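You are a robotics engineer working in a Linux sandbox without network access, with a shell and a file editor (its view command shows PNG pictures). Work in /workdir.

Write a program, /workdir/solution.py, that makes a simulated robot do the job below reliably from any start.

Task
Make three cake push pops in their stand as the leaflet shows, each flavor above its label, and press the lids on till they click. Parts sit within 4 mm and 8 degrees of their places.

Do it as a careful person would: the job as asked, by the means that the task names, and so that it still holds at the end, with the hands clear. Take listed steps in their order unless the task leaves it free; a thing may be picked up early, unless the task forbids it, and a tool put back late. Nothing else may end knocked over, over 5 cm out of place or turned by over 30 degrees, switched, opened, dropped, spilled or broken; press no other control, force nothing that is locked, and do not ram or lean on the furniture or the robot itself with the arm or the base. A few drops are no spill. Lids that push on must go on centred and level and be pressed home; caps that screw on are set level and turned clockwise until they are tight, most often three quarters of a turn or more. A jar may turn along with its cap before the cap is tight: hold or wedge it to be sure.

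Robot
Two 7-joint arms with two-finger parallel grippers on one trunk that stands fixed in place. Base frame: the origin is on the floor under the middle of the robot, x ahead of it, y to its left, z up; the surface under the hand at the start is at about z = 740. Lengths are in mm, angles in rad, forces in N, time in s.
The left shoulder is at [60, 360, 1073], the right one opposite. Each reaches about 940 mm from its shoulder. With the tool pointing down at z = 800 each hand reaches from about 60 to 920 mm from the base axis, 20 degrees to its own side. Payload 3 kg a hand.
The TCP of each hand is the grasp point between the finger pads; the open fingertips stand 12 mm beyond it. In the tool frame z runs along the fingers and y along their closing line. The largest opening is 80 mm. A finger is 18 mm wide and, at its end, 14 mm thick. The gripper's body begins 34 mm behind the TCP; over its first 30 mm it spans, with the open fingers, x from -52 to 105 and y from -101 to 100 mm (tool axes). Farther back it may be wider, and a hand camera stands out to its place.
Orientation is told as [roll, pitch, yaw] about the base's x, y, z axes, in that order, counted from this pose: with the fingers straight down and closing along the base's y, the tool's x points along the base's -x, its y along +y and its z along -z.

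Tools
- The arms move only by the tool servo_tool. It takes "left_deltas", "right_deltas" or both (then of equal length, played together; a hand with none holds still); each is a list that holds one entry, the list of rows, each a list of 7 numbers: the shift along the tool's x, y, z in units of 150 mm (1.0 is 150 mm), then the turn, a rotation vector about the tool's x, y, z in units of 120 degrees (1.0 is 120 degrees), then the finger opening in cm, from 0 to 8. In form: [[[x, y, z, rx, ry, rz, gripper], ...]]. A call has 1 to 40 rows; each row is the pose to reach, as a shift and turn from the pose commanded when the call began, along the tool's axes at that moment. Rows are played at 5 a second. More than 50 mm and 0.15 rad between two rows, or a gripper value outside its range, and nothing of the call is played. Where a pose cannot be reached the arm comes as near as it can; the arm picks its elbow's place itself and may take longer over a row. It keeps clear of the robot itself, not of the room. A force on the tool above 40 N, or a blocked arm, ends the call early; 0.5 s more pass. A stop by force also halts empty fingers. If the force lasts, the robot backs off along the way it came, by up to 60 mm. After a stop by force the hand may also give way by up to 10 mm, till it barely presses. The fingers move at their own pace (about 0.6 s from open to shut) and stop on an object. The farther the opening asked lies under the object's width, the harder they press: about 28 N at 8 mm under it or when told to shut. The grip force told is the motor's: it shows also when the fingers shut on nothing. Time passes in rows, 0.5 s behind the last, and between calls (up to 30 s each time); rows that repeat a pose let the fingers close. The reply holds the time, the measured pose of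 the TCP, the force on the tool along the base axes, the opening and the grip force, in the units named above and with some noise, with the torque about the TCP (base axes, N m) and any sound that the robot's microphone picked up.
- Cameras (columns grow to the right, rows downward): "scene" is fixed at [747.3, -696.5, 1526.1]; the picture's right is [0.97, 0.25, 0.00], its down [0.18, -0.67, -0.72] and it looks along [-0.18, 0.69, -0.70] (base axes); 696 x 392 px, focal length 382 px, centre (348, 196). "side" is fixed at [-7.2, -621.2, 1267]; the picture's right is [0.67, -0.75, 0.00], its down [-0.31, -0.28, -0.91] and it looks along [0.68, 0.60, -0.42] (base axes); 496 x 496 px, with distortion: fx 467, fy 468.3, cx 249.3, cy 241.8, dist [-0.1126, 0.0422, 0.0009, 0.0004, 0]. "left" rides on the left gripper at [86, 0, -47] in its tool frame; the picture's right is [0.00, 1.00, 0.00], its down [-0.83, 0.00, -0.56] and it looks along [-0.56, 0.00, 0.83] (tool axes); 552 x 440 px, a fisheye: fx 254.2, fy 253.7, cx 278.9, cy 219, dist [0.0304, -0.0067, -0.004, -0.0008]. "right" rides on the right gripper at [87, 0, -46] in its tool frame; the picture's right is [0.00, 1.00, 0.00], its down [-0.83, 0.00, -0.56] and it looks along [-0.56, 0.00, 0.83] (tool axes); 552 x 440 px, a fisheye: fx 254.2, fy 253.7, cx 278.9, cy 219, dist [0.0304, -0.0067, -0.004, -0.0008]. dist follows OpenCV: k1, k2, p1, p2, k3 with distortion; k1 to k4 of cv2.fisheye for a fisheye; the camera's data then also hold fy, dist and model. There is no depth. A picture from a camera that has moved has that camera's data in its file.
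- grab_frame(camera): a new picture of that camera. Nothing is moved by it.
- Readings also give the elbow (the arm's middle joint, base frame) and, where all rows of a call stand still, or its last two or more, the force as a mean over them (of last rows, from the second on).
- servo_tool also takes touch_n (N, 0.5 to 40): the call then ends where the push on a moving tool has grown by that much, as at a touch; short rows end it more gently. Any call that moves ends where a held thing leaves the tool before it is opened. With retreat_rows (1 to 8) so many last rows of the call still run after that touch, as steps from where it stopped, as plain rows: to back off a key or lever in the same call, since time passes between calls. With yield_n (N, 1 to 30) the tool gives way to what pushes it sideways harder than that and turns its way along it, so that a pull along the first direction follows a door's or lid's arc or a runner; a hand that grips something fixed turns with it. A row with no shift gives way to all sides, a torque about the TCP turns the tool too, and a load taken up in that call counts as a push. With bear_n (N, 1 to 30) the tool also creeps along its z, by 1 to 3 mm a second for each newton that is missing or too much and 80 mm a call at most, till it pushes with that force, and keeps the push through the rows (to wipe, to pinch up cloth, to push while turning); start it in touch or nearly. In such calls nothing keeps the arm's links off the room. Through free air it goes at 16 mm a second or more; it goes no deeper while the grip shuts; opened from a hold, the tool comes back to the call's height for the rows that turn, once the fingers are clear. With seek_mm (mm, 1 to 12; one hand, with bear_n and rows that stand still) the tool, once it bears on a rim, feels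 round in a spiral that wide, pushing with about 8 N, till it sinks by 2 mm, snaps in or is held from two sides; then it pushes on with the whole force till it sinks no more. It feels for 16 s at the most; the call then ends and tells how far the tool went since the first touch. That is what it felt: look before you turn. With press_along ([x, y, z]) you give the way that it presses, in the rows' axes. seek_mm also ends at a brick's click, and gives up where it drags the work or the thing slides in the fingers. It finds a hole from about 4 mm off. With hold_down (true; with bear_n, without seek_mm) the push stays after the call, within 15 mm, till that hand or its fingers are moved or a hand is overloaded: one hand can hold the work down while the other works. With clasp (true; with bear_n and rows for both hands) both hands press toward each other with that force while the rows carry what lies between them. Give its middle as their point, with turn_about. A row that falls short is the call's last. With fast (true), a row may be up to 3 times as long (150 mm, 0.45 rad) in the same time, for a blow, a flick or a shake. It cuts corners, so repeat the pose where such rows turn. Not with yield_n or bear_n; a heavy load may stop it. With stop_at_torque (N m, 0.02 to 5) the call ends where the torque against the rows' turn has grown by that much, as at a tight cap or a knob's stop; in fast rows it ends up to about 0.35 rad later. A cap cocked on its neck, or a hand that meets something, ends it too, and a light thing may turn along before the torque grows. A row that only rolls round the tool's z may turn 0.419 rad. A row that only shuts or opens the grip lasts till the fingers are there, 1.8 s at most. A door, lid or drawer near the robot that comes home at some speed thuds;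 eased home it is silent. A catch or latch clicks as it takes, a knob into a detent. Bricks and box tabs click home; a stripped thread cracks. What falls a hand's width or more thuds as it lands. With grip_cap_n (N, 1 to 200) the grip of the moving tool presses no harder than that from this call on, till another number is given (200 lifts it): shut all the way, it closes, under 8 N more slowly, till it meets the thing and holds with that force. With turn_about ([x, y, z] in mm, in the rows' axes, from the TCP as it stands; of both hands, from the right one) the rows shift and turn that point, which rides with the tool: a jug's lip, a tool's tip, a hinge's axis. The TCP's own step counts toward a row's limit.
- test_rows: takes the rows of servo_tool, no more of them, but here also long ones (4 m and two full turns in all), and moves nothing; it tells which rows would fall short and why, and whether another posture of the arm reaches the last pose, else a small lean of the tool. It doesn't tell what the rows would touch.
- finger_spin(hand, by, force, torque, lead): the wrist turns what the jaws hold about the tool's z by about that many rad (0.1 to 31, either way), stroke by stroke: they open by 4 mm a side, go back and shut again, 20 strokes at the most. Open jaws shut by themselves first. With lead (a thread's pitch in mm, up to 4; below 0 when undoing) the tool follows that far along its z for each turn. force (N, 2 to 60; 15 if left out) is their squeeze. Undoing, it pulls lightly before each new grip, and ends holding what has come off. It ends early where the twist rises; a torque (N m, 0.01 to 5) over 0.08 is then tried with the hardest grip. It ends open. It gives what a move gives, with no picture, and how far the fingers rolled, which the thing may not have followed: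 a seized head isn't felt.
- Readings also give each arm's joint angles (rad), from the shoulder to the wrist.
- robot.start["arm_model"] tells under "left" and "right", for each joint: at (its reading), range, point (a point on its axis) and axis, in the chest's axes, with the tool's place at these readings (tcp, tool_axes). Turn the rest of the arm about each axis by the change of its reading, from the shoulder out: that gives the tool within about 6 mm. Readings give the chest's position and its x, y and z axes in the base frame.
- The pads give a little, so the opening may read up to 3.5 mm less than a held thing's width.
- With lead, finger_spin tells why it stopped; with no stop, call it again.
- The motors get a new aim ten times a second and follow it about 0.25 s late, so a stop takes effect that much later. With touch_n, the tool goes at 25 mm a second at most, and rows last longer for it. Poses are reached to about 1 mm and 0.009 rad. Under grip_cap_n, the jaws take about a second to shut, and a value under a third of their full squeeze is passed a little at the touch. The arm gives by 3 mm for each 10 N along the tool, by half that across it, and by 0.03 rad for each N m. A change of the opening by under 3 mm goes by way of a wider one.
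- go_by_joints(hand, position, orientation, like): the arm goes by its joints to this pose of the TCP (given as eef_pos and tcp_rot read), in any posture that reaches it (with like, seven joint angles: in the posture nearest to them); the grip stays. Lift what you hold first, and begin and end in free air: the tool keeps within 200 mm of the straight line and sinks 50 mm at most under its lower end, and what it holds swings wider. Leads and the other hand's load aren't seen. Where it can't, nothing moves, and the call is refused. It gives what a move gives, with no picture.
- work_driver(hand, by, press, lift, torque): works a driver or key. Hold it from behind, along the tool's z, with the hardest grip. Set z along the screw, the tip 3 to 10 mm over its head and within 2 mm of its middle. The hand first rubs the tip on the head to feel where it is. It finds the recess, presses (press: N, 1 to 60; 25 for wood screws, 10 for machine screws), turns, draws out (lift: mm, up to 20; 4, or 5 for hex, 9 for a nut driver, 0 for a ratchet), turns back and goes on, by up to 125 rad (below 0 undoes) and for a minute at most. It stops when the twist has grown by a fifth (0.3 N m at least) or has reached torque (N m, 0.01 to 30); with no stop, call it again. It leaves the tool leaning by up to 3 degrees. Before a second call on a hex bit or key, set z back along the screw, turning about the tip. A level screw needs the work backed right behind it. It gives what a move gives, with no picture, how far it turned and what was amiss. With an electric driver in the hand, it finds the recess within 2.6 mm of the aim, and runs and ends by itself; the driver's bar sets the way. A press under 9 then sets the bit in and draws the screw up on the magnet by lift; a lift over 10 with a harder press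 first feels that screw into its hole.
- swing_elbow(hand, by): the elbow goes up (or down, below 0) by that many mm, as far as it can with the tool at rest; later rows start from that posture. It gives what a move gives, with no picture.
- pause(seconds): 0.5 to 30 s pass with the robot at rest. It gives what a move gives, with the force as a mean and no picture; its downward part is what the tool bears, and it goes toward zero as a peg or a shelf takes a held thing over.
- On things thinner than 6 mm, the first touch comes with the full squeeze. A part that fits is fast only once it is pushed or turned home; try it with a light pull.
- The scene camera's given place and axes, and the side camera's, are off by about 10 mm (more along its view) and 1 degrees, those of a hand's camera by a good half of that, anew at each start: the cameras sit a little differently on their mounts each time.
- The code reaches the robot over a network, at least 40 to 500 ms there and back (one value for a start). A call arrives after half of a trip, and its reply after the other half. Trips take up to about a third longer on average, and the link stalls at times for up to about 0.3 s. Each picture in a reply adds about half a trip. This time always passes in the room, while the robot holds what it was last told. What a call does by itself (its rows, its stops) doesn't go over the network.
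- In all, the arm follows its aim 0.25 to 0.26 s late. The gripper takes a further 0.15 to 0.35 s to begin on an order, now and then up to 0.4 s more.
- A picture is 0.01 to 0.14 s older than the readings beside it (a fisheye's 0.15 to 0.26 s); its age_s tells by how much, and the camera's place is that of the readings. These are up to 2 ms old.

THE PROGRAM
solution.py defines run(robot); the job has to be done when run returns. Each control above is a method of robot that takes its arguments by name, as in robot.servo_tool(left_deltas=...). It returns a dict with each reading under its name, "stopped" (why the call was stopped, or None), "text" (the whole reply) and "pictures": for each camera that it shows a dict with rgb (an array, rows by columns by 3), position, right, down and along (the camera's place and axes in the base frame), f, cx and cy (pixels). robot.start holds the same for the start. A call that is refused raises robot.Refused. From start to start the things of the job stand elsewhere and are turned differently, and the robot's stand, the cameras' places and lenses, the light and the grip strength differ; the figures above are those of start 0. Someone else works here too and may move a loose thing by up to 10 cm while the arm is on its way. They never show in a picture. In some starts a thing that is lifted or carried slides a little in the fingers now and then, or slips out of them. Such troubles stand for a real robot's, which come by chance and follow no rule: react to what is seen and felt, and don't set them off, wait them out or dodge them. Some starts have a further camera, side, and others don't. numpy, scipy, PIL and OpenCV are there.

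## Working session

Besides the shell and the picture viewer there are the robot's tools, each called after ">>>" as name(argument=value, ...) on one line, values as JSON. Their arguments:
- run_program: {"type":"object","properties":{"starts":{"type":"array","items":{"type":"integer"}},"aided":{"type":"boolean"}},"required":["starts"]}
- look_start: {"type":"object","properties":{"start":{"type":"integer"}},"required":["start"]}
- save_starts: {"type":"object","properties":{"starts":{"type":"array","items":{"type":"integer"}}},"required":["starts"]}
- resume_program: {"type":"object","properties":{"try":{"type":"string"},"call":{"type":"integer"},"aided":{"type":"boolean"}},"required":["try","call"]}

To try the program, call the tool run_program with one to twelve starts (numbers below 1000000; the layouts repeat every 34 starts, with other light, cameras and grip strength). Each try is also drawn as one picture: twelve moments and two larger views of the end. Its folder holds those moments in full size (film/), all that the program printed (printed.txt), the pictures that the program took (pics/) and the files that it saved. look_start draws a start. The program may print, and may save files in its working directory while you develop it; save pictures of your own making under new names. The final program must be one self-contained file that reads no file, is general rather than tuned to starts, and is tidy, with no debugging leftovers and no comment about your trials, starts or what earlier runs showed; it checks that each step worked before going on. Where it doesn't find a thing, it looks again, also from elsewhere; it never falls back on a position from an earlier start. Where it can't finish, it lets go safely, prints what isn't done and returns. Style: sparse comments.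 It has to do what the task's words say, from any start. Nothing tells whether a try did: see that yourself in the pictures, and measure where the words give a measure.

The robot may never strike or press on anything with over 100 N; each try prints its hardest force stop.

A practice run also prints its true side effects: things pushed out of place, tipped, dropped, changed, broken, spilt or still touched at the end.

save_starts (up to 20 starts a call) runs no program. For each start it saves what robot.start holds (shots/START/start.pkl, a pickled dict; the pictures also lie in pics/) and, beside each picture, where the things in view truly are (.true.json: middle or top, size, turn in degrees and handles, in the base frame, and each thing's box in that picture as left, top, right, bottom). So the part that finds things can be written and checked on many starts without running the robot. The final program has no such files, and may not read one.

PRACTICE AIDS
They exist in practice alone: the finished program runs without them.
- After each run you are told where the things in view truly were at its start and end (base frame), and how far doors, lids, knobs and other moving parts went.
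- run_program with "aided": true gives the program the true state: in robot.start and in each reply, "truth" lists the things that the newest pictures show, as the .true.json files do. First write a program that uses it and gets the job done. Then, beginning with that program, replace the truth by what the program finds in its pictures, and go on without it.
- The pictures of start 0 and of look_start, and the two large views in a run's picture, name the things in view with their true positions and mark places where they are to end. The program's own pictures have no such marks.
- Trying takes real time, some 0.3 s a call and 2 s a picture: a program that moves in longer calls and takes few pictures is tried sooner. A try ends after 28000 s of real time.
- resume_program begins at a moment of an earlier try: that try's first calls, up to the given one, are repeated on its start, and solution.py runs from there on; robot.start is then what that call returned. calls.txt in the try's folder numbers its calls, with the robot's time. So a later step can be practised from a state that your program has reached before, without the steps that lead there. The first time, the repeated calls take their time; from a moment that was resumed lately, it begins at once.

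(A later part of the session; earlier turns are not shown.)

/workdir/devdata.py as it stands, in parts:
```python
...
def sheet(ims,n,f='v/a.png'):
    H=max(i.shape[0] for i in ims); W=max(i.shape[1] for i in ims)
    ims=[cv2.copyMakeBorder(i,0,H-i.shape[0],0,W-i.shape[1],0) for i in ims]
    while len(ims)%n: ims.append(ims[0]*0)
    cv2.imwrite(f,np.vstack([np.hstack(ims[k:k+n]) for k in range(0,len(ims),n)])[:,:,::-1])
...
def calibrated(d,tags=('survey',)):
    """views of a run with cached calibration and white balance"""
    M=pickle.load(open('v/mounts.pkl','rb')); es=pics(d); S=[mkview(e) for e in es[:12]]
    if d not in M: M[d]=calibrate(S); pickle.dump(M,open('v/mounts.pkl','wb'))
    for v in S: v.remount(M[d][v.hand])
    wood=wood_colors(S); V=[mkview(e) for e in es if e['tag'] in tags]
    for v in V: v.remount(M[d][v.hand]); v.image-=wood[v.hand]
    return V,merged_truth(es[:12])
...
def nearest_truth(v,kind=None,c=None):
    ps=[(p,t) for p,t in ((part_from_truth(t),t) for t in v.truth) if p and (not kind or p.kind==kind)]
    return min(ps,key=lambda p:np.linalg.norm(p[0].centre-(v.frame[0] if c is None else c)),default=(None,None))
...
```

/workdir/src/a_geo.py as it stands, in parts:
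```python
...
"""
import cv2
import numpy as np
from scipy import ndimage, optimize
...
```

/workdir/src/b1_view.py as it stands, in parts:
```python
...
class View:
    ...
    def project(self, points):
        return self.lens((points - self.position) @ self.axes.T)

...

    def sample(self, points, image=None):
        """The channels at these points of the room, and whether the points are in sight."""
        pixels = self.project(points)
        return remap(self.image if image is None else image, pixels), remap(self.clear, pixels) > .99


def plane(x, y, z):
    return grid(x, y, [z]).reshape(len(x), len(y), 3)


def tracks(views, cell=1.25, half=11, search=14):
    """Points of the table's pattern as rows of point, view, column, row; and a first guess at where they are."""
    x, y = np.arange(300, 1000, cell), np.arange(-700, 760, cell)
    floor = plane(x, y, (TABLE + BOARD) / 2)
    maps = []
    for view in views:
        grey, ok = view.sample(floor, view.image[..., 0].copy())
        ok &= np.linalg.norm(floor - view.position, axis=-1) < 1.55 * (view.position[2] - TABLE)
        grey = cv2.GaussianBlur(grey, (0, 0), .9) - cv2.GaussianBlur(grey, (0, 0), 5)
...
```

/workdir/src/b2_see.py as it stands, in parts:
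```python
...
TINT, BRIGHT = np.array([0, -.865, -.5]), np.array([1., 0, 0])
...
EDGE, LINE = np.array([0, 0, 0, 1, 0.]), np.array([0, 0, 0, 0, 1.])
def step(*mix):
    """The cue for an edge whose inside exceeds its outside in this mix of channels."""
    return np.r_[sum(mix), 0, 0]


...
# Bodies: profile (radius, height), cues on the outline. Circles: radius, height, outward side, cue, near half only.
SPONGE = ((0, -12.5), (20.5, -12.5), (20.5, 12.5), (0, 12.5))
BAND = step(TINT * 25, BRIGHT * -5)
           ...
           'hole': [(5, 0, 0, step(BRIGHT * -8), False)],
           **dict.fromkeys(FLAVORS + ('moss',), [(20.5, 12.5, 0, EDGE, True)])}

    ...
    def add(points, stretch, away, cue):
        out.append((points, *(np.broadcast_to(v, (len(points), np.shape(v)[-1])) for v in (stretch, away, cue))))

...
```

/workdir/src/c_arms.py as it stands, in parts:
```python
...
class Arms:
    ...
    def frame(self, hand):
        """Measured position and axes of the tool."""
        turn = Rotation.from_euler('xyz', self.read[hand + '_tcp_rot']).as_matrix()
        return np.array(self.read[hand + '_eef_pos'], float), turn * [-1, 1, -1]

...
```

```bash
cd /workdir && cat src/c_arms.py src/d_job.py
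```

```text
# ---------------------------------------------------------------- moving

class Trouble(Exception):
    """A step didn't work."""


class Slipped(Trouble):
    """The held part has left the fingers."""


class Arms:
    def __init__(self, robot):
        self.robot, self.read = robot, dict(robot.start)
        self.opening = dict.fromkeys(HANDS, 80.)
        self.aim, self.goal = {}, {}
        for hand in HANDS:
            self.sync(hand)

    def frame(self, hand):
        """Measured position and axes of the tool."""
        turn = Rotation.from_euler('xyz', self.read[hand + '_tcp_rot']).as_matrix()
        return np.array(self.read[hand + '_eef_pos'], float), turn * [-1, 1, -1]

    def width(self, hand):
        return self.read[hand + '_gripper_width']

    def sync(self, hand):
        position, axes = self.aim[hand] = self.frame(hand)
        yaw = np.arctan2(-axes[0, 1], axes[1, 1])
        pose = np.r_[position, np.arctan2(axes[2, 0], -axes[2, 2]), yaw]
        if hand in self.goal:
            pose[4] = self.goal[hand][4] + wrap(yaw - self.goal[hand][4])
        self.goal[hand] = pose

    def miss(self, hand):
        """How far the tool is from where it was sent: shift, angle."""
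        (position, axes), (aim, aim_axes) = self.frame(hand), self.aim[hand]
        return aim - position, Rotation.from_matrix(axes.T @ aim_axes).magnitude()

    def play(self, hand, poses, **options):
        position, axes = self.aim[hand]
        turns = Rotation.from_matrix(axes.T @ tool_axes(poses)).as_rotvec()
        rows = np.column_stack([(poses[:, :3] - position) @ axes / 150, turns / (120 * DEG),
                                np.full(len(poses), self.opening[hand] / 10)])
        reply = self.robot.servo_tool(**{hand + '_deltas': [rows.tolist()]}, **options)
        self.read.update(reply)
        self.goal[hand], self.aim[hand] = poses[-1], (poses[-1, :3], tool_axes(poses[-1]))
        if reply['stopped']:
            self.sync(hand)
        return reply['stopped']

    def go(self, hand, *way, opening=None, step=40, rest=2, **options):
        """Straight, eased moves through the waypoints; returns why it was stopped, if it was."""
        if opening is not None:
            self.opening[hand] = opening
        start, calls = self.goal[hand], [[]]
        for end in way:
            size = max(np.linalg.norm((end - start)[:3]) / step, np.linalg.norm((end - start)[3:]) / .125)
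            pieces = int(np.ceil(size / 30 - 1e-6))
            for a, b in zip(*(np.linspace(start, end, pieces + 1)[s] for s in (slice(-1), slice(1, None)))):
                count = int(np.ceil(size / pieces)) + (2 if size > .4 else 0)
                speed = np.minimum(np.minimum(np.arange(count), np.arange(count)[::-1]) + 1, 3) ** .7
                speed = np.r_[speed[:count // 2], speed.max(), speed[count // 2:]] if count > 2 else speed
                if len(calls[-1]) + len(speed) + rest > 40:
                    calls.append([])
                calls[-1] += list(a + np.outer(np.cumsum(speed) / speed.sum(), b - a))
            start = end
        calls[-1] += [start] * rest
        for poses in calls:
            stopped = self.play(hand, np.array(poses), **options)
            if stopped:
                return stopped
        return None

    def shift(self, hand, shift, **options):
        return self.go(hand, shifted(self.goal[hand], shift), **options)

    def by_joints(self, hand, pose):
        """Brings the arm to the pose in its elbow-up posture."""
        joints = posture(hand, pose[None])[0][0]
        try:
            self.read.update(self.robot.go_by_joints(hand=hand, position=pose[:3].tolist(), like=joints.tolist(),
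                                                     orientation=[0., float(pose[3]), float(wrap(pose[4]))]))
        except self.robot.Refused:
            return
        self.goal[hand] = pose
        self.sync(hand)


# ---------------------------------------------------------------- the job

PARKED = (380, 480, 1080, 0, 20)
SURVEY = ((600, 450, 1020, 15, 0), (640, 230, 1040, 0, 50), (700, 150, 1000, 15, -20),
          (560, 250, 980, -10, -80), (620, -30, 1040, 10, -40), (480, 100, 1000, 15, 20))
HOVER = {'tube': 884, 'lid': 906, **dict.fromkeys(FLAVORS + ('moss',), 912)}


def mirrored(hand, pose):
    return np.array(pose) * [1, SIDE[hand], 1, DEG, SIDE[hand] * DEG]


def outline(part):
    """Points on the rims of a part's cylinders."""
    u = unit(np.cross(part.axis, [0, 1, .01]))
    ring = np.array([u, -u, np.cross(part.axis, u), -np.cross(part.axis, u)])
    return np.vstack([part.at(z) + radius * ring for radius, *ends in SHAPE[part.kind] for z in ends])


class Job:
    def __init__(self, robot):
        self.arms, self.world = Arms(robot), World()
        self.eyes = Eyes(robot, self.arms, self.world)
        self.active = None
        self.load = None

    # Getting about

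    def move(self, hand, *way, **options):
        """A move that may end at a touch; True if it did."""
        stopped = self.arms.go(hand, *way, **options)
        if self.load and abs(self.arms.width(hand) - 2 * SHAPE[self.load.kind][0][0]) > 7:
            raise Slipped('a %s slipped out of the fingers' % self.load.kind)
        return bool(stopped)

    def travel(self, hand, goal, opening=None):
        arms = self.arms
        if self.active not in (None, hand):
            self.park(self.active)
        self.active = hand
        goal = unwound(hand, goal)
        for attempt in range(3):
            width = arms.width(hand) if self.load else max(arms.width(hand), opening or 0)
            way = way_over(self.world, hand, arms.goal[hand], goal, width, self.load and outline(self.load))
            if not self.move(hand, *way, opening=opening):
                shift, angle = arms.miss(hand)
                joints = np.array(arms.read[hand + '_joint angles'])
                if np.linalg.norm(shift) > 8 or angle > .05 or abs(joints - posture(hand, way[-1][None])[0]).max() > 1.3:
                    arms.sync(hand)
                    arms.by_joints(hand, way[-1])
                if not self.move(hand, goal, rest=3):
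                    return
            self.move(hand, shifted(arms.goal[hand], UP * 40))
        raise Trouble('the way was blocked')

    def park(self, hand):
        self.active = hand
        self.travel(hand, mirrored(hand, PARKED))
        self.active = None

    def survey(self):
        arms, views = self.arms, []
        arms.go('left', mirrored('left', PARKED))
        for hand in ('right', 'left'):
            for pose in SURVEY:
                arms.go(hand, mirrored(hand, pose), rest=3)
                views.append(self.eyes.look(hand, 'survey'))
            if hand == 'right':
                arms.go(hand, mirrored(hand, PARKED))
        self.active = 'left'
        self.eyes.survey(views)

    # Taking up and laying down

    def take(self, hand, part, pose):
        """Grasps the part, after two closer looks; False if it isn't where it was."""
        arms, world = self.arms, self.world
        _, opening, squeeze = GRASP[part.kind]
        self.travel(hand, shifted(unwound(hand, pose), UP * 105), opening)
        pose, views = shifted(arms.goal[hand], -UP * 105), []
        for height in (105, 46):
            if views and self.move(hand, shifted(pose, UP * height), step=25, rest=3):
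                return False
            views.append(self.eyes.look(hand, 'pick'))
            before = Part(part.kind, part.centre, part.axis)
            if not self.eyes.find_again(part, views):
                return False
            if np.linalg.norm(part.centre - before.centre) > 15 or abs(part.axis @ before.axis) < np.cos(12 * DEG):
                return False
            along = (pose[:3] - before.centre) @ before.axis
            pose = shifted(pose, part.at(along * np.sign(part.axis @ before.axis)) - before.at(along))
            if part.lying:
                pose[4] += wrap(2 * (part.azimuth - before.azimuth)) / 2
            if strain(world, hand, pose[None], opening, part, TABLE + 1)[0] > 3 * BLOCKED:
                return False
        aim = shifted(pose, np.clip(arms.miss(hand)[0], -3, 3))
        self.move(hand, shifted(aim, UP * 40), aim, step=12, touch_n=4)
        if arms.frame(hand)[0][2] > pose[2] + 5:
            self.move(hand, shifted(pose, UP * 60))
            return False
        self.move(hand, opening=0, rest=11, grip_cap_n=squeeze)
        if not -6 < arms.width(hand) - 2 * SHAPE[part.kind][0][0] < 3:
            self.let_go(hand, opening)
            return False
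        world.loose.remove(part)
        self.load = part.held(*arms.frame(hand))
        self.load.centre[1] = self.load.axis[1] = 0
        self.load.axis = unit(self.load.axis) * (-1 if part.kind in FLAVORS and self.load.axis[2] > 0 else 1)
        self.eyes.look(hand, 'grasped')
        self.move(hand, shifted(arms.goal[hand], UP * 60), step=20)
        self.eyes.look(hand, 'lifted')
        return True

    def let_go(self, hand, opening, back=0):
        self.load = None
        self.move(hand, opening=opening, rest=6)
        pose = self.arms.goal[hand]
        pose = shifted(pose, -back * tool_axes(pose)[:, 2])
        self.move(hand, pose, shifted(pose, UP * 65), step=20, rest=3)

    def lay_down(self, hand, slot):
        part, pose = resting_place(self.world, hand, self.load, slot)
        if part is None:
            raise Trouble('no free spot to lay a part down')
        self.travel(hand, shifted(pose, UP * 40))
        self.load = self.eyes.in_hand(self.eyes.look(hand, 'relay'), self.load)
        lean = float(resting_lean(part.kind, held_slant(self.load)))
        pose = pose_for(self.load, part.centre, lean, self.arms.goal[hand][4])
        self.move(hand, shifted(pose, UP * 20), rest=0)
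        self.move(hand, shifted(pose, -UP * 2), step=5, touch_n=2)
        self.world.loose.append(part)
        self.let_go(hand, GRASP[part.kind][1])

    # Seating

    def line_up(self, hand, slot):
        """Brings the held part upright over its place; returns it as last seen."""
        arms, kind = self.arms, self.load.kind
        for _ in range(5):
            view = self.eyes.look(hand, 'align')
            self.load = self.eyes.in_hand(view, self.load)
            target = self.eyes.target(view, slot, self.load)
            part = self.load.placed(*arms.frame(hand))
            low = SHAPE[kind][-1 if kind == 'tube' else 0][1]
            error = target + UP * (HOVER[kind] + low - target[2]) - part.at(low)
            pose = arms.goal[hand].copy()
            lean = np.arcsin(part.axis @ heading(pose[4]))
            pivot = (part.at(low) - pose[:3]) @ tool_axes(pose)
            pose[3] -= lean if abs(lean) > 1.5 * DEG else 0
            pose[:3] = part.at(low) + error - tool_axes(pose) @ pivot
            self.move(hand, pose, step=10, rest=3)
            if np.linalg.norm(error[:2]) < 1.2 and abs(error[2]) < 4 and abs(lean) < 3 * DEG:
                break

    def seat(self, hand, slot):
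        arms, world, kind = self.arms, self.world, self.load.kind
        poses, cost = seat_poses(world, hand, kind, slot, np.clip(held_slant(self.load), *RELEASE[kind][1] * np.array([-1, 1])))
        yaw = poses[np.argmin(cost + .15 * abs(unwound(hand, poses)[:, 4] - arms.goal[hand][4])), 4]
        self.travel(hand, pose_for(self.load, world.hole(slot, HOVER[kind] + 4), 0, yaw))
        for attempt in range(5):
            self.line_up(hand, slot)
            hover = arms.goal[hand]
            drop = HOVER[kind] - RELEASE[kind][0]
            if kind not in ('tube', 'lid'):
                drop = min(drop, hand_points(hover[None], 40)[0, :2 * len(FINGER), 2].min() - MOUTH - 2)
            self.move(hand, shifted(hover, -UP * drop), step=5, touch_n=5 if kind == 'lid' else 3)
            short = arms.frame(hand)[0][2] - (hover[2] - drop)
            note('short', kind, short)
            if short < {'tube': 25, 'lid': 7}.get(kind, 5):
                break
            self.eyes.look(hand, 'stuck')
            self.move(hand, hover, step=15)
        else:
            raise Trouble('a %s does not go into its place' % kind)
        self.eyes.look(hand, 'down')
        self.let_go(hand, 2 * SHAPE[kind][0][0] + 11, 25 if kind == 'tube' else 0)
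        world.filled[slot].append(kind)
        self.eyes.look(hand, 'placed')
        if kind == 'lid':
            self.press(hand, slot)

    def press(self, hand, slot):
        arms = self.arms
        pose = np.r_[self.world.hole(slot, 925), 0, arms.goal[hand][4]]
        self.move(hand, shifted(pose, UP * 15), opening=0, rest=8)
        for force in (10,):
            self.move(hand, shifted(pose, -UP * 32), step=5, touch_n=force)
            note('press', arms.frame(hand)[0][2], arms.read[hand + '_force'], 'heard' in arms.read['text'])
        self.move(hand, shifted(pose, UP * 50), rest=3)
        self.eyes.look(hand, 'pressed')

    def fill(self, slot, kind):
        world, relays = self.world, 0
        for _ in range(12):
            parts = [p for p in world.loose if p.kind == kind]
            if not parts:
                self.search(kind)
                continue
            (cost, hand, pose), part = min(((direct_grasp(world, p, slot), p) for p in parts), key=lambda o: o[0][0])
            direct = cost < (10 if relays < 1 else BLOCKED)
            if not direct:
                (cost, hand, pose), part = min(((relay_grasp(world, p), p) for p in parts), key=lambda o: o[0][0])
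            note('plan', kind, slot, direct, cost, hand, pose)
            if cost > 3 * BLOCKED:
                raise Trouble('a %s is out of reach' % kind)
            try:
                if not self.take(hand, part, pose):
                    note('not taken')
                    continue
                if direct:
                    return self.seat(hand, slot)
                self.lay_down(hand, slot)
                relays += 1
            except Slipped:
                note('slipped')
                self.load = None
                self.eyes.look(hand, 'slipped')
                self.move(hand, shifted(self.arms.goal[hand], UP * 30), opening=80)
                self.search(kind)
        raise Trouble('no %s could be seated' % kind)

    def search(self, kind):
        views = []
        for hand in ('right', 'left'):
            for pose in SURVEY[:5:2]:
                self.travel(hand, mirrored(hand, pose), 80)
                views.append(self.eyes.look(hand, 'search'))
        self.eyes.search(views)

    def clear_the_way(self):
        """Moves the parts that the standing tubes would shut in."""
        world = self.world
        for part in sorted(world.loose, key=lambda p: world.stand_distance(p.centre[None])[0]):
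            if world.stand_distance(part.centre[None])[0] > 130:
                break
            for _ in range(3):
                now, hand, pose = relay_grasp(world, part)
                world.filled = [['tube'] for _ in range(3)]
                later = relay_grasp(world, part)[0]
                world.filled = [[], [], []]
                if later < max(8, now + 3) or now > BLOCKED or part not in world.loose:
                    break
                note('clear', part.kind, now, later)
                try:
                    if self.take(hand, part, pose):
                        self.lay_down(hand, 1)
                        break
                except Slipped:
                    self.load = None
                    self.search(part.kind)

    def make(self):
        world = self.world
        self.survey()
        self.clear_the_way()
        order = sorted(range(3), key=lambda slot: -np.linalg.norm(world.hole(slot) - SHOULDER['left']))
        for kinds in (['tube'] * 3, world.labels, ['moss'] * 3, ['lid'] * 3):
            for slot in order:
                self.fill(slot, kinds[slot])


def run(robot):
    job = Job(robot)
    try:
        job.make()
    except Trouble as trouble:
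        print('Not done:', trouble)
    if job.active:
        job.park(job.active)
```

```bash
cd /workdir && cat devdata.py t_fit.py dev_aided.py dev_log.py mk_aided.sh devworld.py
```

```text
import pickle,glob,os,sys,time
for f in ('src/a_geo.py','src/b1_view.py','src/b2_see.py','src/b3_eyes.py','devworld.py'):
    if os.path.exists(f): exec(compile(open(f).read(),f,'exec'))
np.set_printoptions(precision=2,suppress=True,linewidth=200)
def note(*a): pass
def mkview(e):
    p=dict(e['pic']); p['rgb']=cv2.imdecode(p['png'],1)
    fr=e['frame'] if 'frame' in e else (e['pose'][:3],Rotation.from_euler('xyz',e['pose'][3:]).as_matrix()*[-1,1,-1])
    v=View(p,e['hand'],fr,e['width']); v.truth=e['truth']; v.tag=e['tag']; v.n=e.get('n'); return v
def pics(d,tags=None):
    return [e for e in pickle.load(open(d+'/log.pkl','rb')) if 'pic' in e and (not tags or e['tag'] in tags)]
def survey_of(d):
    es=pics(d,['survey'])[:12]; return [mkview(e) for e in es],merged_truth(es)
def sheet(ims,n,f='v/a.png'):
    H=max(i.shape[0] for i in ims); W=max(i.shape[1] for i in ims)
    ims=[cv2.copyMakeBorder(i,0,H-i.shape[0],0,W-i.shape[1],0) for i in ims]
    while len(ims)%n: ims.append(ims[0]*0)
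    cv2.imwrite(f,np.vstack([np.hstack(ims[k:k+n]) for k in range(0,len(ims),n)])[:,:,::-1])
SURV=sorted(glob.glob('runs/008_*'))+[f'runs/011_start{s}' for s in (16,18,19,23,26,32)]
def calibrated(d,tags=('survey',)):
    """views of a run with cached calibration and white balance"""
    M=pickle.load(open('v/mounts.pkl','rb')); es=pics(d); S=[mkview(e) for e in es[:12]]
    if d not in M: M[d]=calibrate(S); pickle.dump(M,open('v/mounts.pkl','wb'))
    for v in S: v.remount(M[d][v.hand])
    wood=wood_colors(S); V=[mkview(e) for e in es if e['tag'] in tags]
    for v in V: v.remount(M[d][v.hand]); v.image-=wood[v.hand]
    return V,merged_truth(es[:12])
def crop(v,c,things=(),r=48,s=4,txt='',edges=None,gain=1.25):
    d=unit(c-v.position); rt=unit(v.axes[0]-d*(v.axes[0]@d)); dn=np.cross(d,rt); D=np.linalg.norm(c-v.position)
    u,w=np.meshgrid(np.arange(-r,r,1/s),np.arange(-r,r,1/s)); px=v.project(c+u[...,None]*rt-w[...,None]*dn)
    im=np.clip(remap(v.rgb,px)*gain*(.75+.25*remap(v.clear,px)[...,None]),0,255).astype(np.uint8)
    for th,col in zip(things,[(255,0,0),(0,0,255),(255,255,0)]):
        for q in (edges or contours)(th,v.position)[0]-v.position:
            cv2.circle(im,(int(round((r+D*(q@rt)/(q@d))*s)),int(round((r-D*(q@dn)/(q@d))*s))),1,col,-1)
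    cv2.putText(im,txt,(4,16),0,.5,(255,255,255),2); cv2.putText(im,txt,(4,16),0,.5,(0,0,0),1); return im
def nearest_truth(v,kind=None,c=None):
    ps=[(p,t) for p,t in ((part_from_truth(t),t) for t in v.truth) if p and (not kind or p.kind==kind)]
    return min(ps,key=lambda p:np.linalg.norm(p[0].centre-(v.frame[0] if c is None else c)),default=(None,None))
FULL=['runs/010_start0','runs/010_start2']+sorted(glob.glob('runs/011_*'))
exec(open('devdata.py').read())
rng=np.random.default_rng(1); R={}; ims=[]; t0=time.time(); n=0
for d in FULL[int(sys.argv[1])::int(sys.argv[2])]:
    V,T=calibrated(d,('pick',))
    for a,b in zip(V,V[1:]):
        if not (b.n-a.n==2 and a.frame[0][2]-b.frame[0][2]>50): continue
        p,t=nearest_truth(b,None,b.frame[0]-[0,0,55])
        if t['tilt'] not in (0,90) or (p.kind=='tube' and p.centre[2]!=773): continue
        if p.kind!='tube': p.centre[2]+=.4
        q0=moved_part(p,np.r_[rng.normal(0,3,2),0,0,0,rng.normal(0,.05)])
        q1,s1=fit_resting([a],q0,5); q2,s2=fit_resting([a,b],q1,2); q3,s3=fit_freely([a,b],q2,2,.15); n+=1
        ang=lambda q: np.arccos(min(1,q.axis@p.axis))/DEG
        R.setdefault(p.kind,[]).append([*(q1.centre-p.centre)[:2],s1,*(q2.centre-p.centre)[:2],ang(q2),s2,*(q3.centre-p.centre),ang(q3),s3])
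        if len(R[p.kind])<3: ims.append(crop(b,p.centre,[q2],r=72 if p.kind=='tube' else 36,s=2.5 if p.kind=='tube' else 5,txt='%s %.2f'%(p.kind,s2)))
print((time.time()-t0)/n,'s each;  x y q | x y ang q | x y z ang q')
for k,r in R.items():
    r=np.array(r); print(k,len(r),'\n mean',r.mean(0),'\n sd  ',r.std(0),'\n max ',abs(r).max(0),'minq',r[:,[2,6]].min(0))
sheet(ims,5)


class Eyes:
    def __init__(s, robot, arms, world): s.robot, s.arms, s.world = robot, arms, world
    def look(s, hand, tag):
        r = s.robot.grab_frame(camera=hand); LOG[-1].update(tag=tag, frame=s.arms.frame(hand), width=s.arms.width(hand))
        return dict(truth=r['truth'], hand=hand)
    def survey(s, views):
        T = merged_truth(views); world_from_truth(T, s.world); L = [t for t in T if 'leaflet' in t['name']]
        s.world.leaflet = leaflet_from_truth(L[0]) if L else Fixture(820, s.world.stand.centre[1], -np.pi / 2)
    def search(s, views):
        s.world.loose = [p for p in map(part_from_truth, merged_truth(views)) if p and p.centre[2] < 800]
    def near(s, view, part):
        ps = [(p, t) for p, t in ((part_from_truth(t), t) for t in view['truth']) if p and p.kind == part.kind]
        return min(ps, key=lambda p: np.linalg.norm(p[0].centre - part.centre), default=(None, None))
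    def find_again(s, part, views):
        p, t = s.near(views[-1], part)
        if p is None or np.linalg.norm(p.centre - part.centre) > 130: s.world.loose.remove(part); return False
        if np.linalg.norm(p.centre - part.centre) > 10: note('moved', part.kind, part.centre, t)
        if part.kind != 'tube' or abs(p.axis @ part.axis) > .97 or np.linalg.norm(p.centre - part.centre) > 10: part.axis = p.axis
        part.centre = p.centre
        return True
    def in_hand(s, view, load):
        f = s.arms.frame(view['hand']); part = load.placed(*f); p, t = s.near(view, part)
        if p is None: return load
        note('in hand', load.kind, (p.centre - part.centre).round(1), t['tilt'], round(np.arccos(part.axis[2]) / DEG))
        if np.linalg.norm(p.centre - part.centre) > 1.5: part.centre = p.centre
        return part.held(*f)
    def target(s, view, slot, load):
        for t in view['truth']:
            if t['name'] == 'push pop stand' and np.linalg.norm(t['centre'][:2] - s.world.stand.centre[:2]) > 1.5:
                note('stand moved', t); s.world.stand = Fixture(*t['centre'][:2], t['yaw'] * DEG)
        if load.kind != 'tube':
            p, t = s.near(view, Part('tube', s.world.hole(slot, 814)))
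            if p is not None: return p.centre
        return s.world.hole(slot)


import pickle, traceback
LOG = []
def note(*a): LOG.append(dict(type='note', what=a))
class Spy:
    def __init__(s, r): s.r, s.start, s.Refused = r, r.start, r.Refused; s.n = 0
    def __getattr__(s, name):
        def call(**kw):
            r = getattr(s.r, name)(**kw); s.n += 1
            e = dict(type=name, n=s.n, opts={k: v for k, v in kw.items() if 'deltas' not in k}, truth=r.get('truth'),
                     reply={k: v for k, v in r.items() if k not in ('pictures', 'truth')})
            e['hand'] = kw.get('hand') or kw.get('camera') or ('left' if 'left_deltas' in kw else 'right')
            if name == 'grab_frame':
                p = dict(r['pictures'][kw['camera']]); p['png'] = cv2.imencode('.png', p.pop('rgb'))[1]; e['pic'] = p
            LOG.append(e); return r
        return call
real_run = run
def run(robot):
    try: real_run(Spy(robot))
    except Exception: print(traceback.format_exc()[-900:])
    finally: pickle.dump(LOG, open('log.pkl', 'wb'))
cat src/a_geo.py src/c_arms.py src/d_job.py devworld.py dev_aided.py dev_log.py > solution.py
def part_from_truth(t):
    n=t['name']; kind='tube' if n=='push pop tube' else 'lid' if 'lid' in n else n.split()[0] if 'round' in n else None
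    if not kind: return None
    c=np.array(t['centre'],float); a=UP
    if kind=='tube' and t['tilt']>45: a=heading(np.array((t['yaw']+90)*DEG))
    if kind=='moss': c=c-9*a
    return Part(kind,c,a)
def world_from_truth(T,w=None):
    w=w or World(); boards=[]; w.loose=[]
    for t in T:
        p=part_from_truth(t)
        if p: w.loose.append(p)
        elif t['name']=='push pop stand': w.stand=Fixture(*t['centre'][:2],t['yaw']*DEG)
        elif 'board' in t['name']: boards.append((Fixture(*t['centre'][:2],t['yaw']*DEG),t['size']))
    P=grid(np.arange(390,760,15),np.arange(-450,600,15),[TABLE]); ok=np.ones(len(P),bool)
    for f,sz in boards:
        u,v,_=f.local(P); ok&=corner(abs(u)-sz[0]/2,abs(v)-sz[1]/2)>42
    w.bare=P[ok]
    return w
def leaflet_from_truth(t):
    a=t['yaw']*DEG; f=Fixture(*t['centre'][:2],a); o=f.point(0,96,0); return Fixture(o[0],o[1],a)
def merged_truth(log):
    out={}
    for e in log:
        for t in e['truth']: out[(t['name'],tuple(t['centre']))]=t
    return list(out.values())
```

```bash
cd /workdir && sed -i 's/return np.r_\[sum(mix), 0, 0\]/return np.r_[np.sum(mix, 0), 0, 0]/' src/b2_see.py && OMP_NUM_THREADS=1 python3 t_fit.py 0 2
```

```text
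0.8702956125849769 s each;  x y q | x y ang q | x y z ang q
tube 21 
 mean [-0.52 -0.1   0.52 -0.44 -0.03  0.34  0.5  -0.54 -0.04  0.23  0.35  0.51] 
 sd   [0.86 0.73 0.03 0.87 0.74 0.21 0.03 0.83 0.72 0.39 0.2  0.03] 
 max  [2.5  1.72 0.57 2.5  1.72 0.71 0.56 2.5  1.63 1.13 0.71 0.56] minq [0.45 0.46]
lemon 8 
 mean [ 0.86 -0.84  0.57  0.74 -0.82  0.    0.52  1.7  -0.92 -2.08  2.81  0.59] 
 sd   [2.41 2.37 0.17 2.47 2.39 0.   0.15 1.95 2.51 0.81 0.75 0.17] 
 max  [7.16 6.81 0.69 7.16 6.81 0.   0.63 6.62 6.77 2.9  4.21 0.7 ] minq [0.11 0.14]
berry 6 
 mean [-0.05 -0.14  0.69  0.08 -0.16  0.    0.65  0.33 -0.25 -1.79  2.55  0.71] 
 sd   [0.53 0.75 0.01 0.52 0.8  0.   0.02 0.91 1.09 0.33 0.45 0.02] 
 max  [0.78 1.09 0.71 0.93 1.29 0.   0.68 1.58 1.68 2.35 3.14 0.73] minq [0.68 0.63]
cocoa 4 
 mean [-0.2   0.05  0.58 -0.32  0.1   0.    0.54 -0.04  0.53 -2.43  2.87  0.63] 
 sd   [0.85 0.54 0.01 0.93 0.54 0.   0.02 0.49 0.93 0.29 1.93 0.01] 
 max  [1.22 0.93 0.59 1.22 0.93 0.   0.57 0.73 2.12 2.71 5.4  0.65] minq [0.55 0.52]
moss 20 
 mean [ 0.08  0.29  0.62 -0.    0.03  0.    0.57  0.78  0.03 -1.33  0.85  0.6 ] 
 sd   [1.06 1.06 0.13 0.76 0.91 0.   0.09 0.66 1.15 0.61 1.02 0.09] 
 max  [3.39 3.35 0.73 1.69 1.95 0.   0.72 1.8  2.5  2.46 4.89 0.72] minq [0.1  0.27]
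lid 25 
 mean [-0.72  0.59  0.47 -0.61  0.53  0.    0.49 -0.62  0.52  0.09  2.2   0.51] 
 sd   [0.68 0.75 0.03 0.68 0.7  0.   0.02 0.74 0.72 0.41 0.42 0.02] 
 max  [1.84 1.71 0.54 1.84 1.71 0.   0.55 2.11 1.64 0.86 3.16 0.57] minq [0.39 0.42]
```

View /workdir/v/a.png

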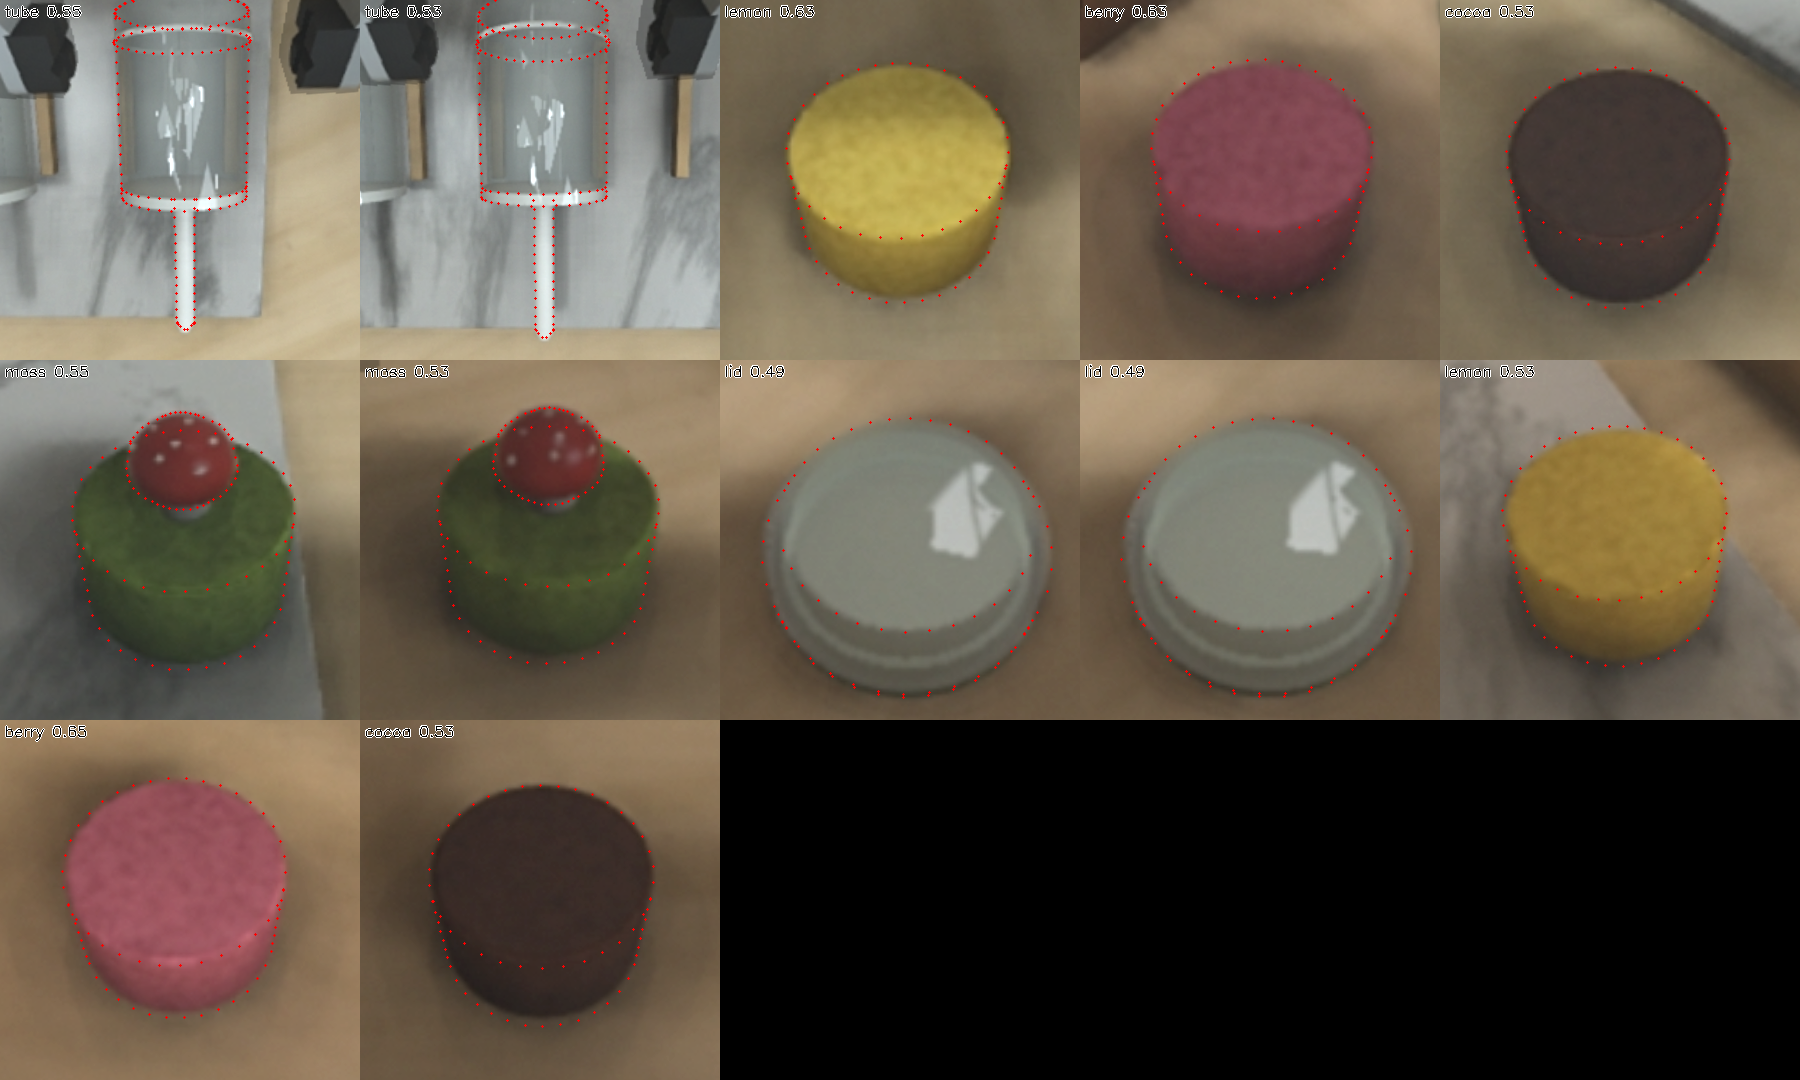

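```bash
cd /workdir && python3 - <<'E'
import re
s=open('src/b2_see.py').read()
s=s.replace("SPONGE = ((0, -12.5), (20.5, -12.5), (20.5, 12.5), (0, 12.5))","SPONGE = ((0, -12.4), (18, -12.4), (20.2, -10.2), (20.2, 10.6), (18.4, 12.5), (0, 12.5))")
s=s.replace("[(20.5, 12.5, 0, EDGE, True)]","[(19.6, 11.8, 0, EDGE, True)]")
open('src/b2_see.py','w').write(s)
E
sed -i 's/if p.kind!=.tube.: p.centre\[2\]+=.4/if p.kind not in ("tube","lid"): p.centre[2]+=.0; zs=p.centre[2]/' t_fit.py
OMP_NUM_THREADS=1 python3 t_fit.py 1 2
python3 - <<'E'
exec(open('/workdir/devdata.py').read())
V,T=calibrated('runs/011_start3',('survey',))
for t in T: print(t)
E
```

```text
0.5406382385053132 s each;  x y q | x y ang q | x y z ang q
tube 21 
 mean [-0.04  0.21  0.54  0.02  0.26  0.35  0.52 -0.11  0.26  0.4   0.36  0.53] 
 sd   [0.62 0.86 0.03 0.59 0.89 0.2  0.03 0.61 0.92 0.45 0.19 0.02] 
 max  [1.14 1.38 0.58 1.14 1.52 0.67 0.57 1.33 1.44 1.12 0.73 0.58] minq [0.46 0.41]
lemon 7 
 mean [ 0.29  0.21  0.67  0.41  0.29  0.    0.62 -0.76  0.3   2.08  2.63  0.7 ] 
 sd   [0.24 0.67 0.03 0.28 0.74 0.   0.04 0.46 0.61 0.38 0.81 0.02] 
 max  [0.7  1.02 0.71 0.81 1.41 0.   0.66 1.51 1.08 2.74 3.57 0.72] minq [0.61 0.54]
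berry 7 
 mean [-0.07 -0.12  0.67 -0.07 -0.12  0.    0.61 -0.15 -0.1   2.39  2.11  0.72] 
 sd   [1.1  1.05 0.02 1.1  1.05 0.   0.02 0.89 0.91 0.56 0.99 0.02] 
 max  [1.82 1.84 0.69 1.82 1.84 0.   0.63 1.71 1.63 3.73 3.86 0.74] minq [0.63 0.57]
cocoa 6 
 mean [ 0.16 -0.1   0.69  0.23 -0.08  0.    0.63 -0.43  0.04  1.93  2.6   0.7 ] 
 sd   [0.57 0.61 0.02 0.65 0.59 0.   0.01 0.53 0.75 0.34 0.97 0.02] 
 max  [0.76 1.1  0.72 1.13 1.1  0.   0.65 1.19 1.2  2.42 4.25 0.72] minq [0.66 0.61]
moss 23 
 mean [ 0.18  0.28  0.63  0.26  0.16  0.    0.58 -0.13  0.26  1.4   0.99  0.61] 
 sd   [0.82 1.03 0.13 0.85 0.9  0.   0.07 0.51 1.   0.54 0.62 0.07] 
 max  [2.7  2.91 0.7  2.7  1.95 0.   0.65 1.37 1.73 2.27 2.23 0.67] minq [0.07 0.29]
lid 31 
 mean [-0.49  0.37  0.5  -0.26  0.35  0.    0.51 -0.54  0.34  0.54  1.97  0.53] 
 sd   [0.71 0.74 0.03 0.79 0.78 0.   0.03 0.82 0.76 0.44 0.59 0.03] 
 max  [2.18 1.66 0.53 3.09 1.9  0.   0.54 3.09 1.9  1.24 3.36 0.57] minq [0.42 0.44]
{'name': 'push pop stand', 'centre': [673.0, 60.0, 775.0], 'size': [250.0, 80.0, 70.0], 'yaw': -85.0, 'tilt': 0, 'foot_top_z': [740.0, 810.0]}
{'name': 'push pop tube', 'centre': [591.0, 272.0, 773.0], 'size': [50.0, 50.0, 128.0], 'yaw': -96.0, 'tilt': 90, 'foot_top_z': [746.0, 800.0]}
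{'name': 'push pop tube', 'centre': [599.0, 353.0, 773.0], 'size': [50.0, 50.0, 128.0], 'yaw': -96.0, 'tilt': 90, 'foot_top_z': [746.0, 800.0]}
{'name': 'push pop tube', 'centre': [608.0, 439.0, 773.0], 'size': [50.0, 50.0, 128.0], 'yaw': -96.0, 'tilt': 90, 'foot_top_z': [746.0, 800.0]}
{'name': 'cocoa sponge round', 'centre': [531.0, -41.0, 752.0], 'size': [41.0, 41.0, 25.0], 'yaw': -81.0, 'tilt': 0, 'foot_top_z': [740.0, 765.0]}
{'name': 'berry sponge round', 'centre': [465.0, -197.0, 752.0], 'size': [41.0, 41.0, 25.0], 'yaw': -133.0, 'tilt': 0, 'foot_top_z': [740.0, 765.0]}
{'name': 'lemon sponge round', 'centre': [457.0, -117.0, 752.0], 'size': [41.0, 41.0, 25.0], 'yaw': 26.0, 'tilt': 0, 'foot_top_z': [740.0, 765.0]}
{'name': 'moss sponge round', 'centre': [722.0, -452.0, 761.0], 'size': [41.0, 41.0, 43.0], 'yaw': -87.0, 'tilt': 0, 'foot_top_z': [740.0, 783.0]}
{'name': 'moss sponge round', 'centre': [712.0, -119.0, 769.0], 'size': [41.0, 41.0, 43.0], 'yaw': -155.0, 'tilt': 0, 'foot_top_z': [748.0, 791.0]}
{'name': 'moss sponge round', 'centre': [780.0, 6.0, 761.0], 'size': [41.0, 41.0, 43.0], 'yaw': 114.0, 'tilt': 0, 'foot_top_z': [740.0, 783.0]}
{'name': 'push pop lid', 'centre': [746.0, -230.0, 760.0], 'size': [58.0, 58.0, 24.0], 'yaw': -90.0, 'tilt': 0, 'foot_top_z': [748.0, 771.0]}
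{'name': 'push pop lid', 'centre': [849.0, -229.0, 752.0], 'size': [58.0, 58.0, 24.0], 'yaw': -73.0, 'tilt': 0, 'foot_top_z': [740.0, 763.0]}
{'name': 'push pop lid', 'centre': [675.0, -311.0, 760.0], 'size': [58.0, 58.0, 24.0], 'yaw': -19.0, 'tilt': 0, 'foot_top_z': [748.0, 771.0]}
{'name': 'marble sponge board', 'centre': [668.0, -230.0, 744.0], 'size': [235.0, 235.0, 8.0], 'yaw': -90.0, 'tilt': 0, 'foot_top_z': [740.0, 748.0]}
{'name': 'marble tube board', 'centre': [605.0, 355.0, 748.0], 'size': [245.0, 160.0, 16.0], 'yaw': -96.0, 'tilt': 0, 'foot_top_z': [740.0, 756.0]}
{'name': 'push pop leaflet', 'centre': [928.0, 68.0, 873.0], 'size': [420.0, 193.0, 265.0], 'yaw': -90.0, 'tilt': 0, 'foot_top_z': [740.0, 1005.0]}
```

```bash
cd /workdir && python3 - <<'E'
s=open('src/b2_see.py').read()
s=s.replace("SPONGE = ((0, -12.4), (18, -12.4), (20.2, -10.2), (20.2, 10.6), (18.4, 12.5), (0, 12.5))","SPONGE = ((0, -12.5), (19, -12.5), (20.3, -11), (20.3, 11.4), (19.3, 12.5), (0, 12.5))")
s=s.replace("[(19.6, 11.8, 0, EDGE, True)]","[(20, 12.2, 0, EDGE, True)]")
open('src/b2_see.py','w').write(s)
E
cat > t_al.py <<'E'
exec(open('devdata.py').read())
ims=[]
for d in sys.argv[1:]:
    V,T=calibrated(d,('align','lifted','placed','pressed'))
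    seen=set()
    for v in V:
        if v.tag!='align': continue
        p,t=nearest_truth(v,None,v.frame[0]-[0,0,10])
        if p.kind in seen: continue
        seen.add(p.kind); ims.append(v.rgb)
sheet(ims,3)
E
python3 t_al.py runs/011_start3
```

```text
(no output)
```

View /workdir/v/a.png

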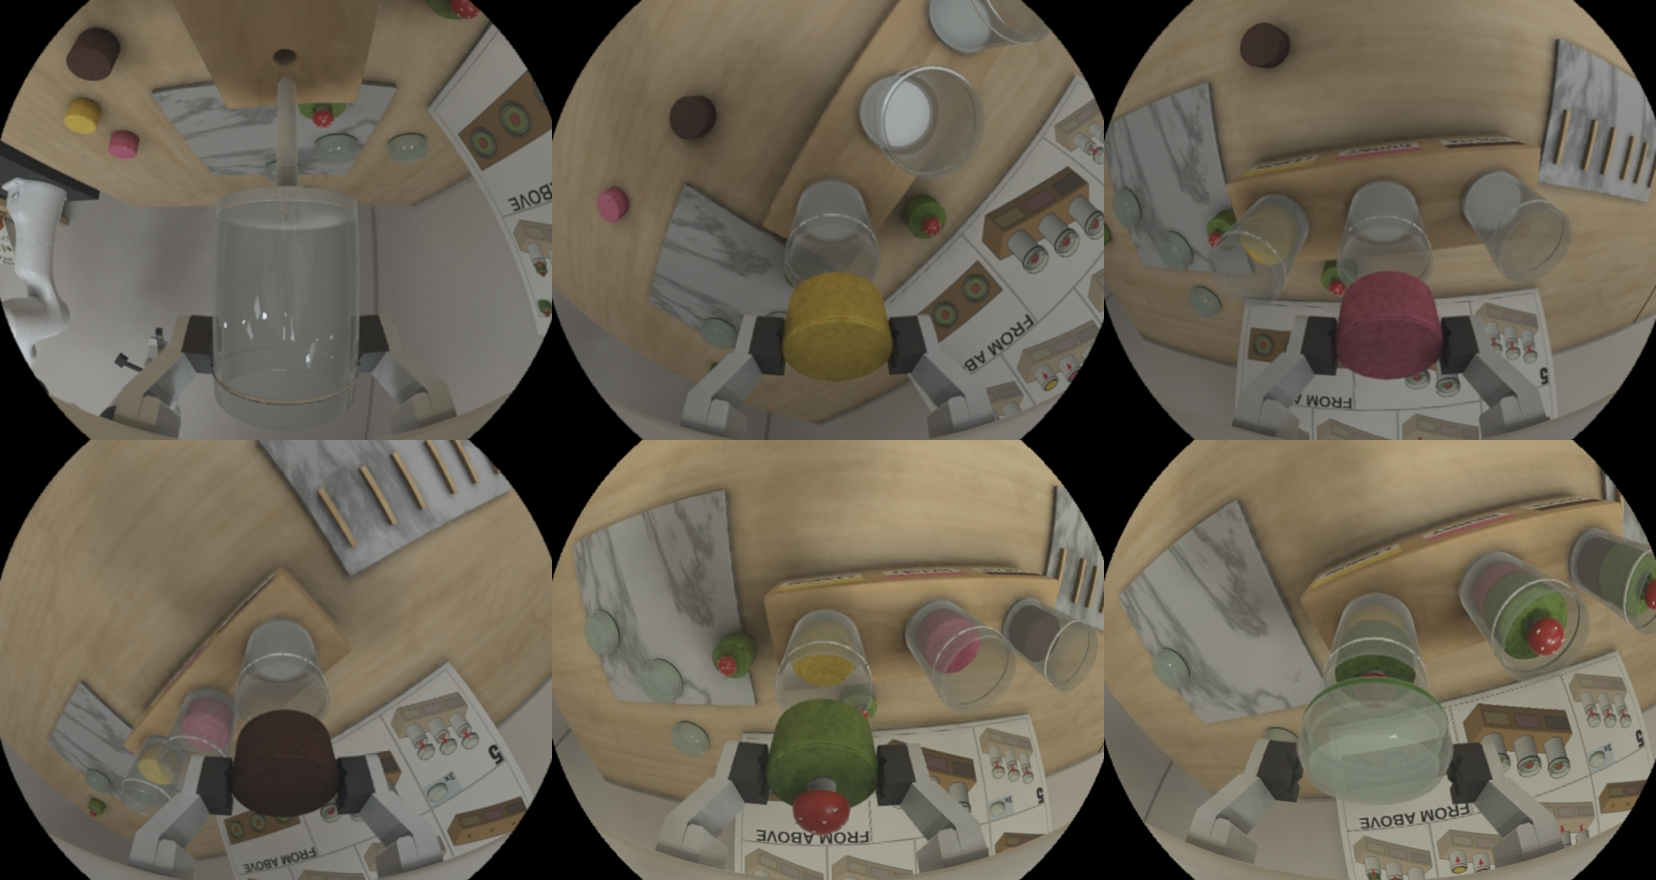

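```bash
cd /workdir && cat t_mos.py && python3 - <<'E'
s=open('src/b1_view.py').read()
s=s.replace('''    def sample(self, points, image=None):''','''    def without(self, bodies):
        """This view with the bodies, each a cloud of points, blanked out."""
        view = copy.copy(self)
        view.clear = self.clear.copy()
        for points in bodies:
            cv2.fillConvexPoly(view.clear, cv2.convexHull(self.project(points).round().astype(np.int32)), 0)
        return view

    def sample(self, points, image=None):''')
s=s.replace('''def tracks(views''','''def mosaic(views, points, measure=lambda image: image):
    """The mean over the views of a measure of their pictures at the points, and the sum of the weights."""
    total = weights = 0
    for view in views:
        values, ok = view.sample(points, measure(view.image))
        weight = ok * np.minimum(300 / np.linalg.norm(points - view.position, axis=-1), 1.2) ** 4
        total, weights = total + values.T * weight.T, weights + weight
    return (total / (weights.T + 1e-6)).T.astype(np.float32), weights


def tracks(views''')
open('src/b1_view.py','w').write(s)
s=open('src/a_geo.py').read()
s=s.replace("import cv2\n","import copy\n\nimport cv2\n")
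open('src/a_geo.py','w').write(s)
E
cat > t_mos.py <<'E'
exec(open('devdata.py').read())
ims=[]
for d in sys.argv[1:]:
    V,T=calibrated(d)
    x,y=np.arange(300,1000,2.),np.arange(-700,760,2.)
    m,w=mosaic(V,plane(x,y,771))
    t=m@TINT
    ims.append(np.repeat(np.clip(100+t*1800,0,255)[::-1,::-1,None],3,2).astype(np.uint8))
    m,w=mosaic(V,plane(x,y,810))
    ims.append(np.repeat(np.clip(150+m[...,0]*130,0,255)[::-1,::-1,None],3,2).astype(np.uint8))
sheet(ims,2)
E
python3 t_mos.py runs/008_start1 runs/008_start5 runs/011_start26
```

```text
exec(open('devdata.py').read())
ims=[]
for d in [SURV[i] for i in (0,6,16)]:
    V,T=calibrated(d); x,y=np.arange(330,1030,1.5),np.arange(-620,720,1.5); P=plane(x,y,768)
    S=0;W=1e-6
    for v in V:
        c,ok=v.sample(P); r=v.position-P; w=ok*(r[...,2]/np.linalg.norm(r,axis=-1))**6
        S=S+c*w[...,None]; W=W+w
    m=S/W[...,None]; L,u,vv=np.moveaxis(m,-1,0)
    rgb=np.exp(np.dstack([L+u+.1,L,L+vv-.2]))*140
    t=-.865*u-.5*vv
    ims+=[np.clip(rgb,0,255).astype(np.uint8)[::-1,::-1],np.dstack([np.clip(80+t*1800,0,255).astype(np.uint8)]*3)[::-1,::-1]]
sheet(ims,2)
```

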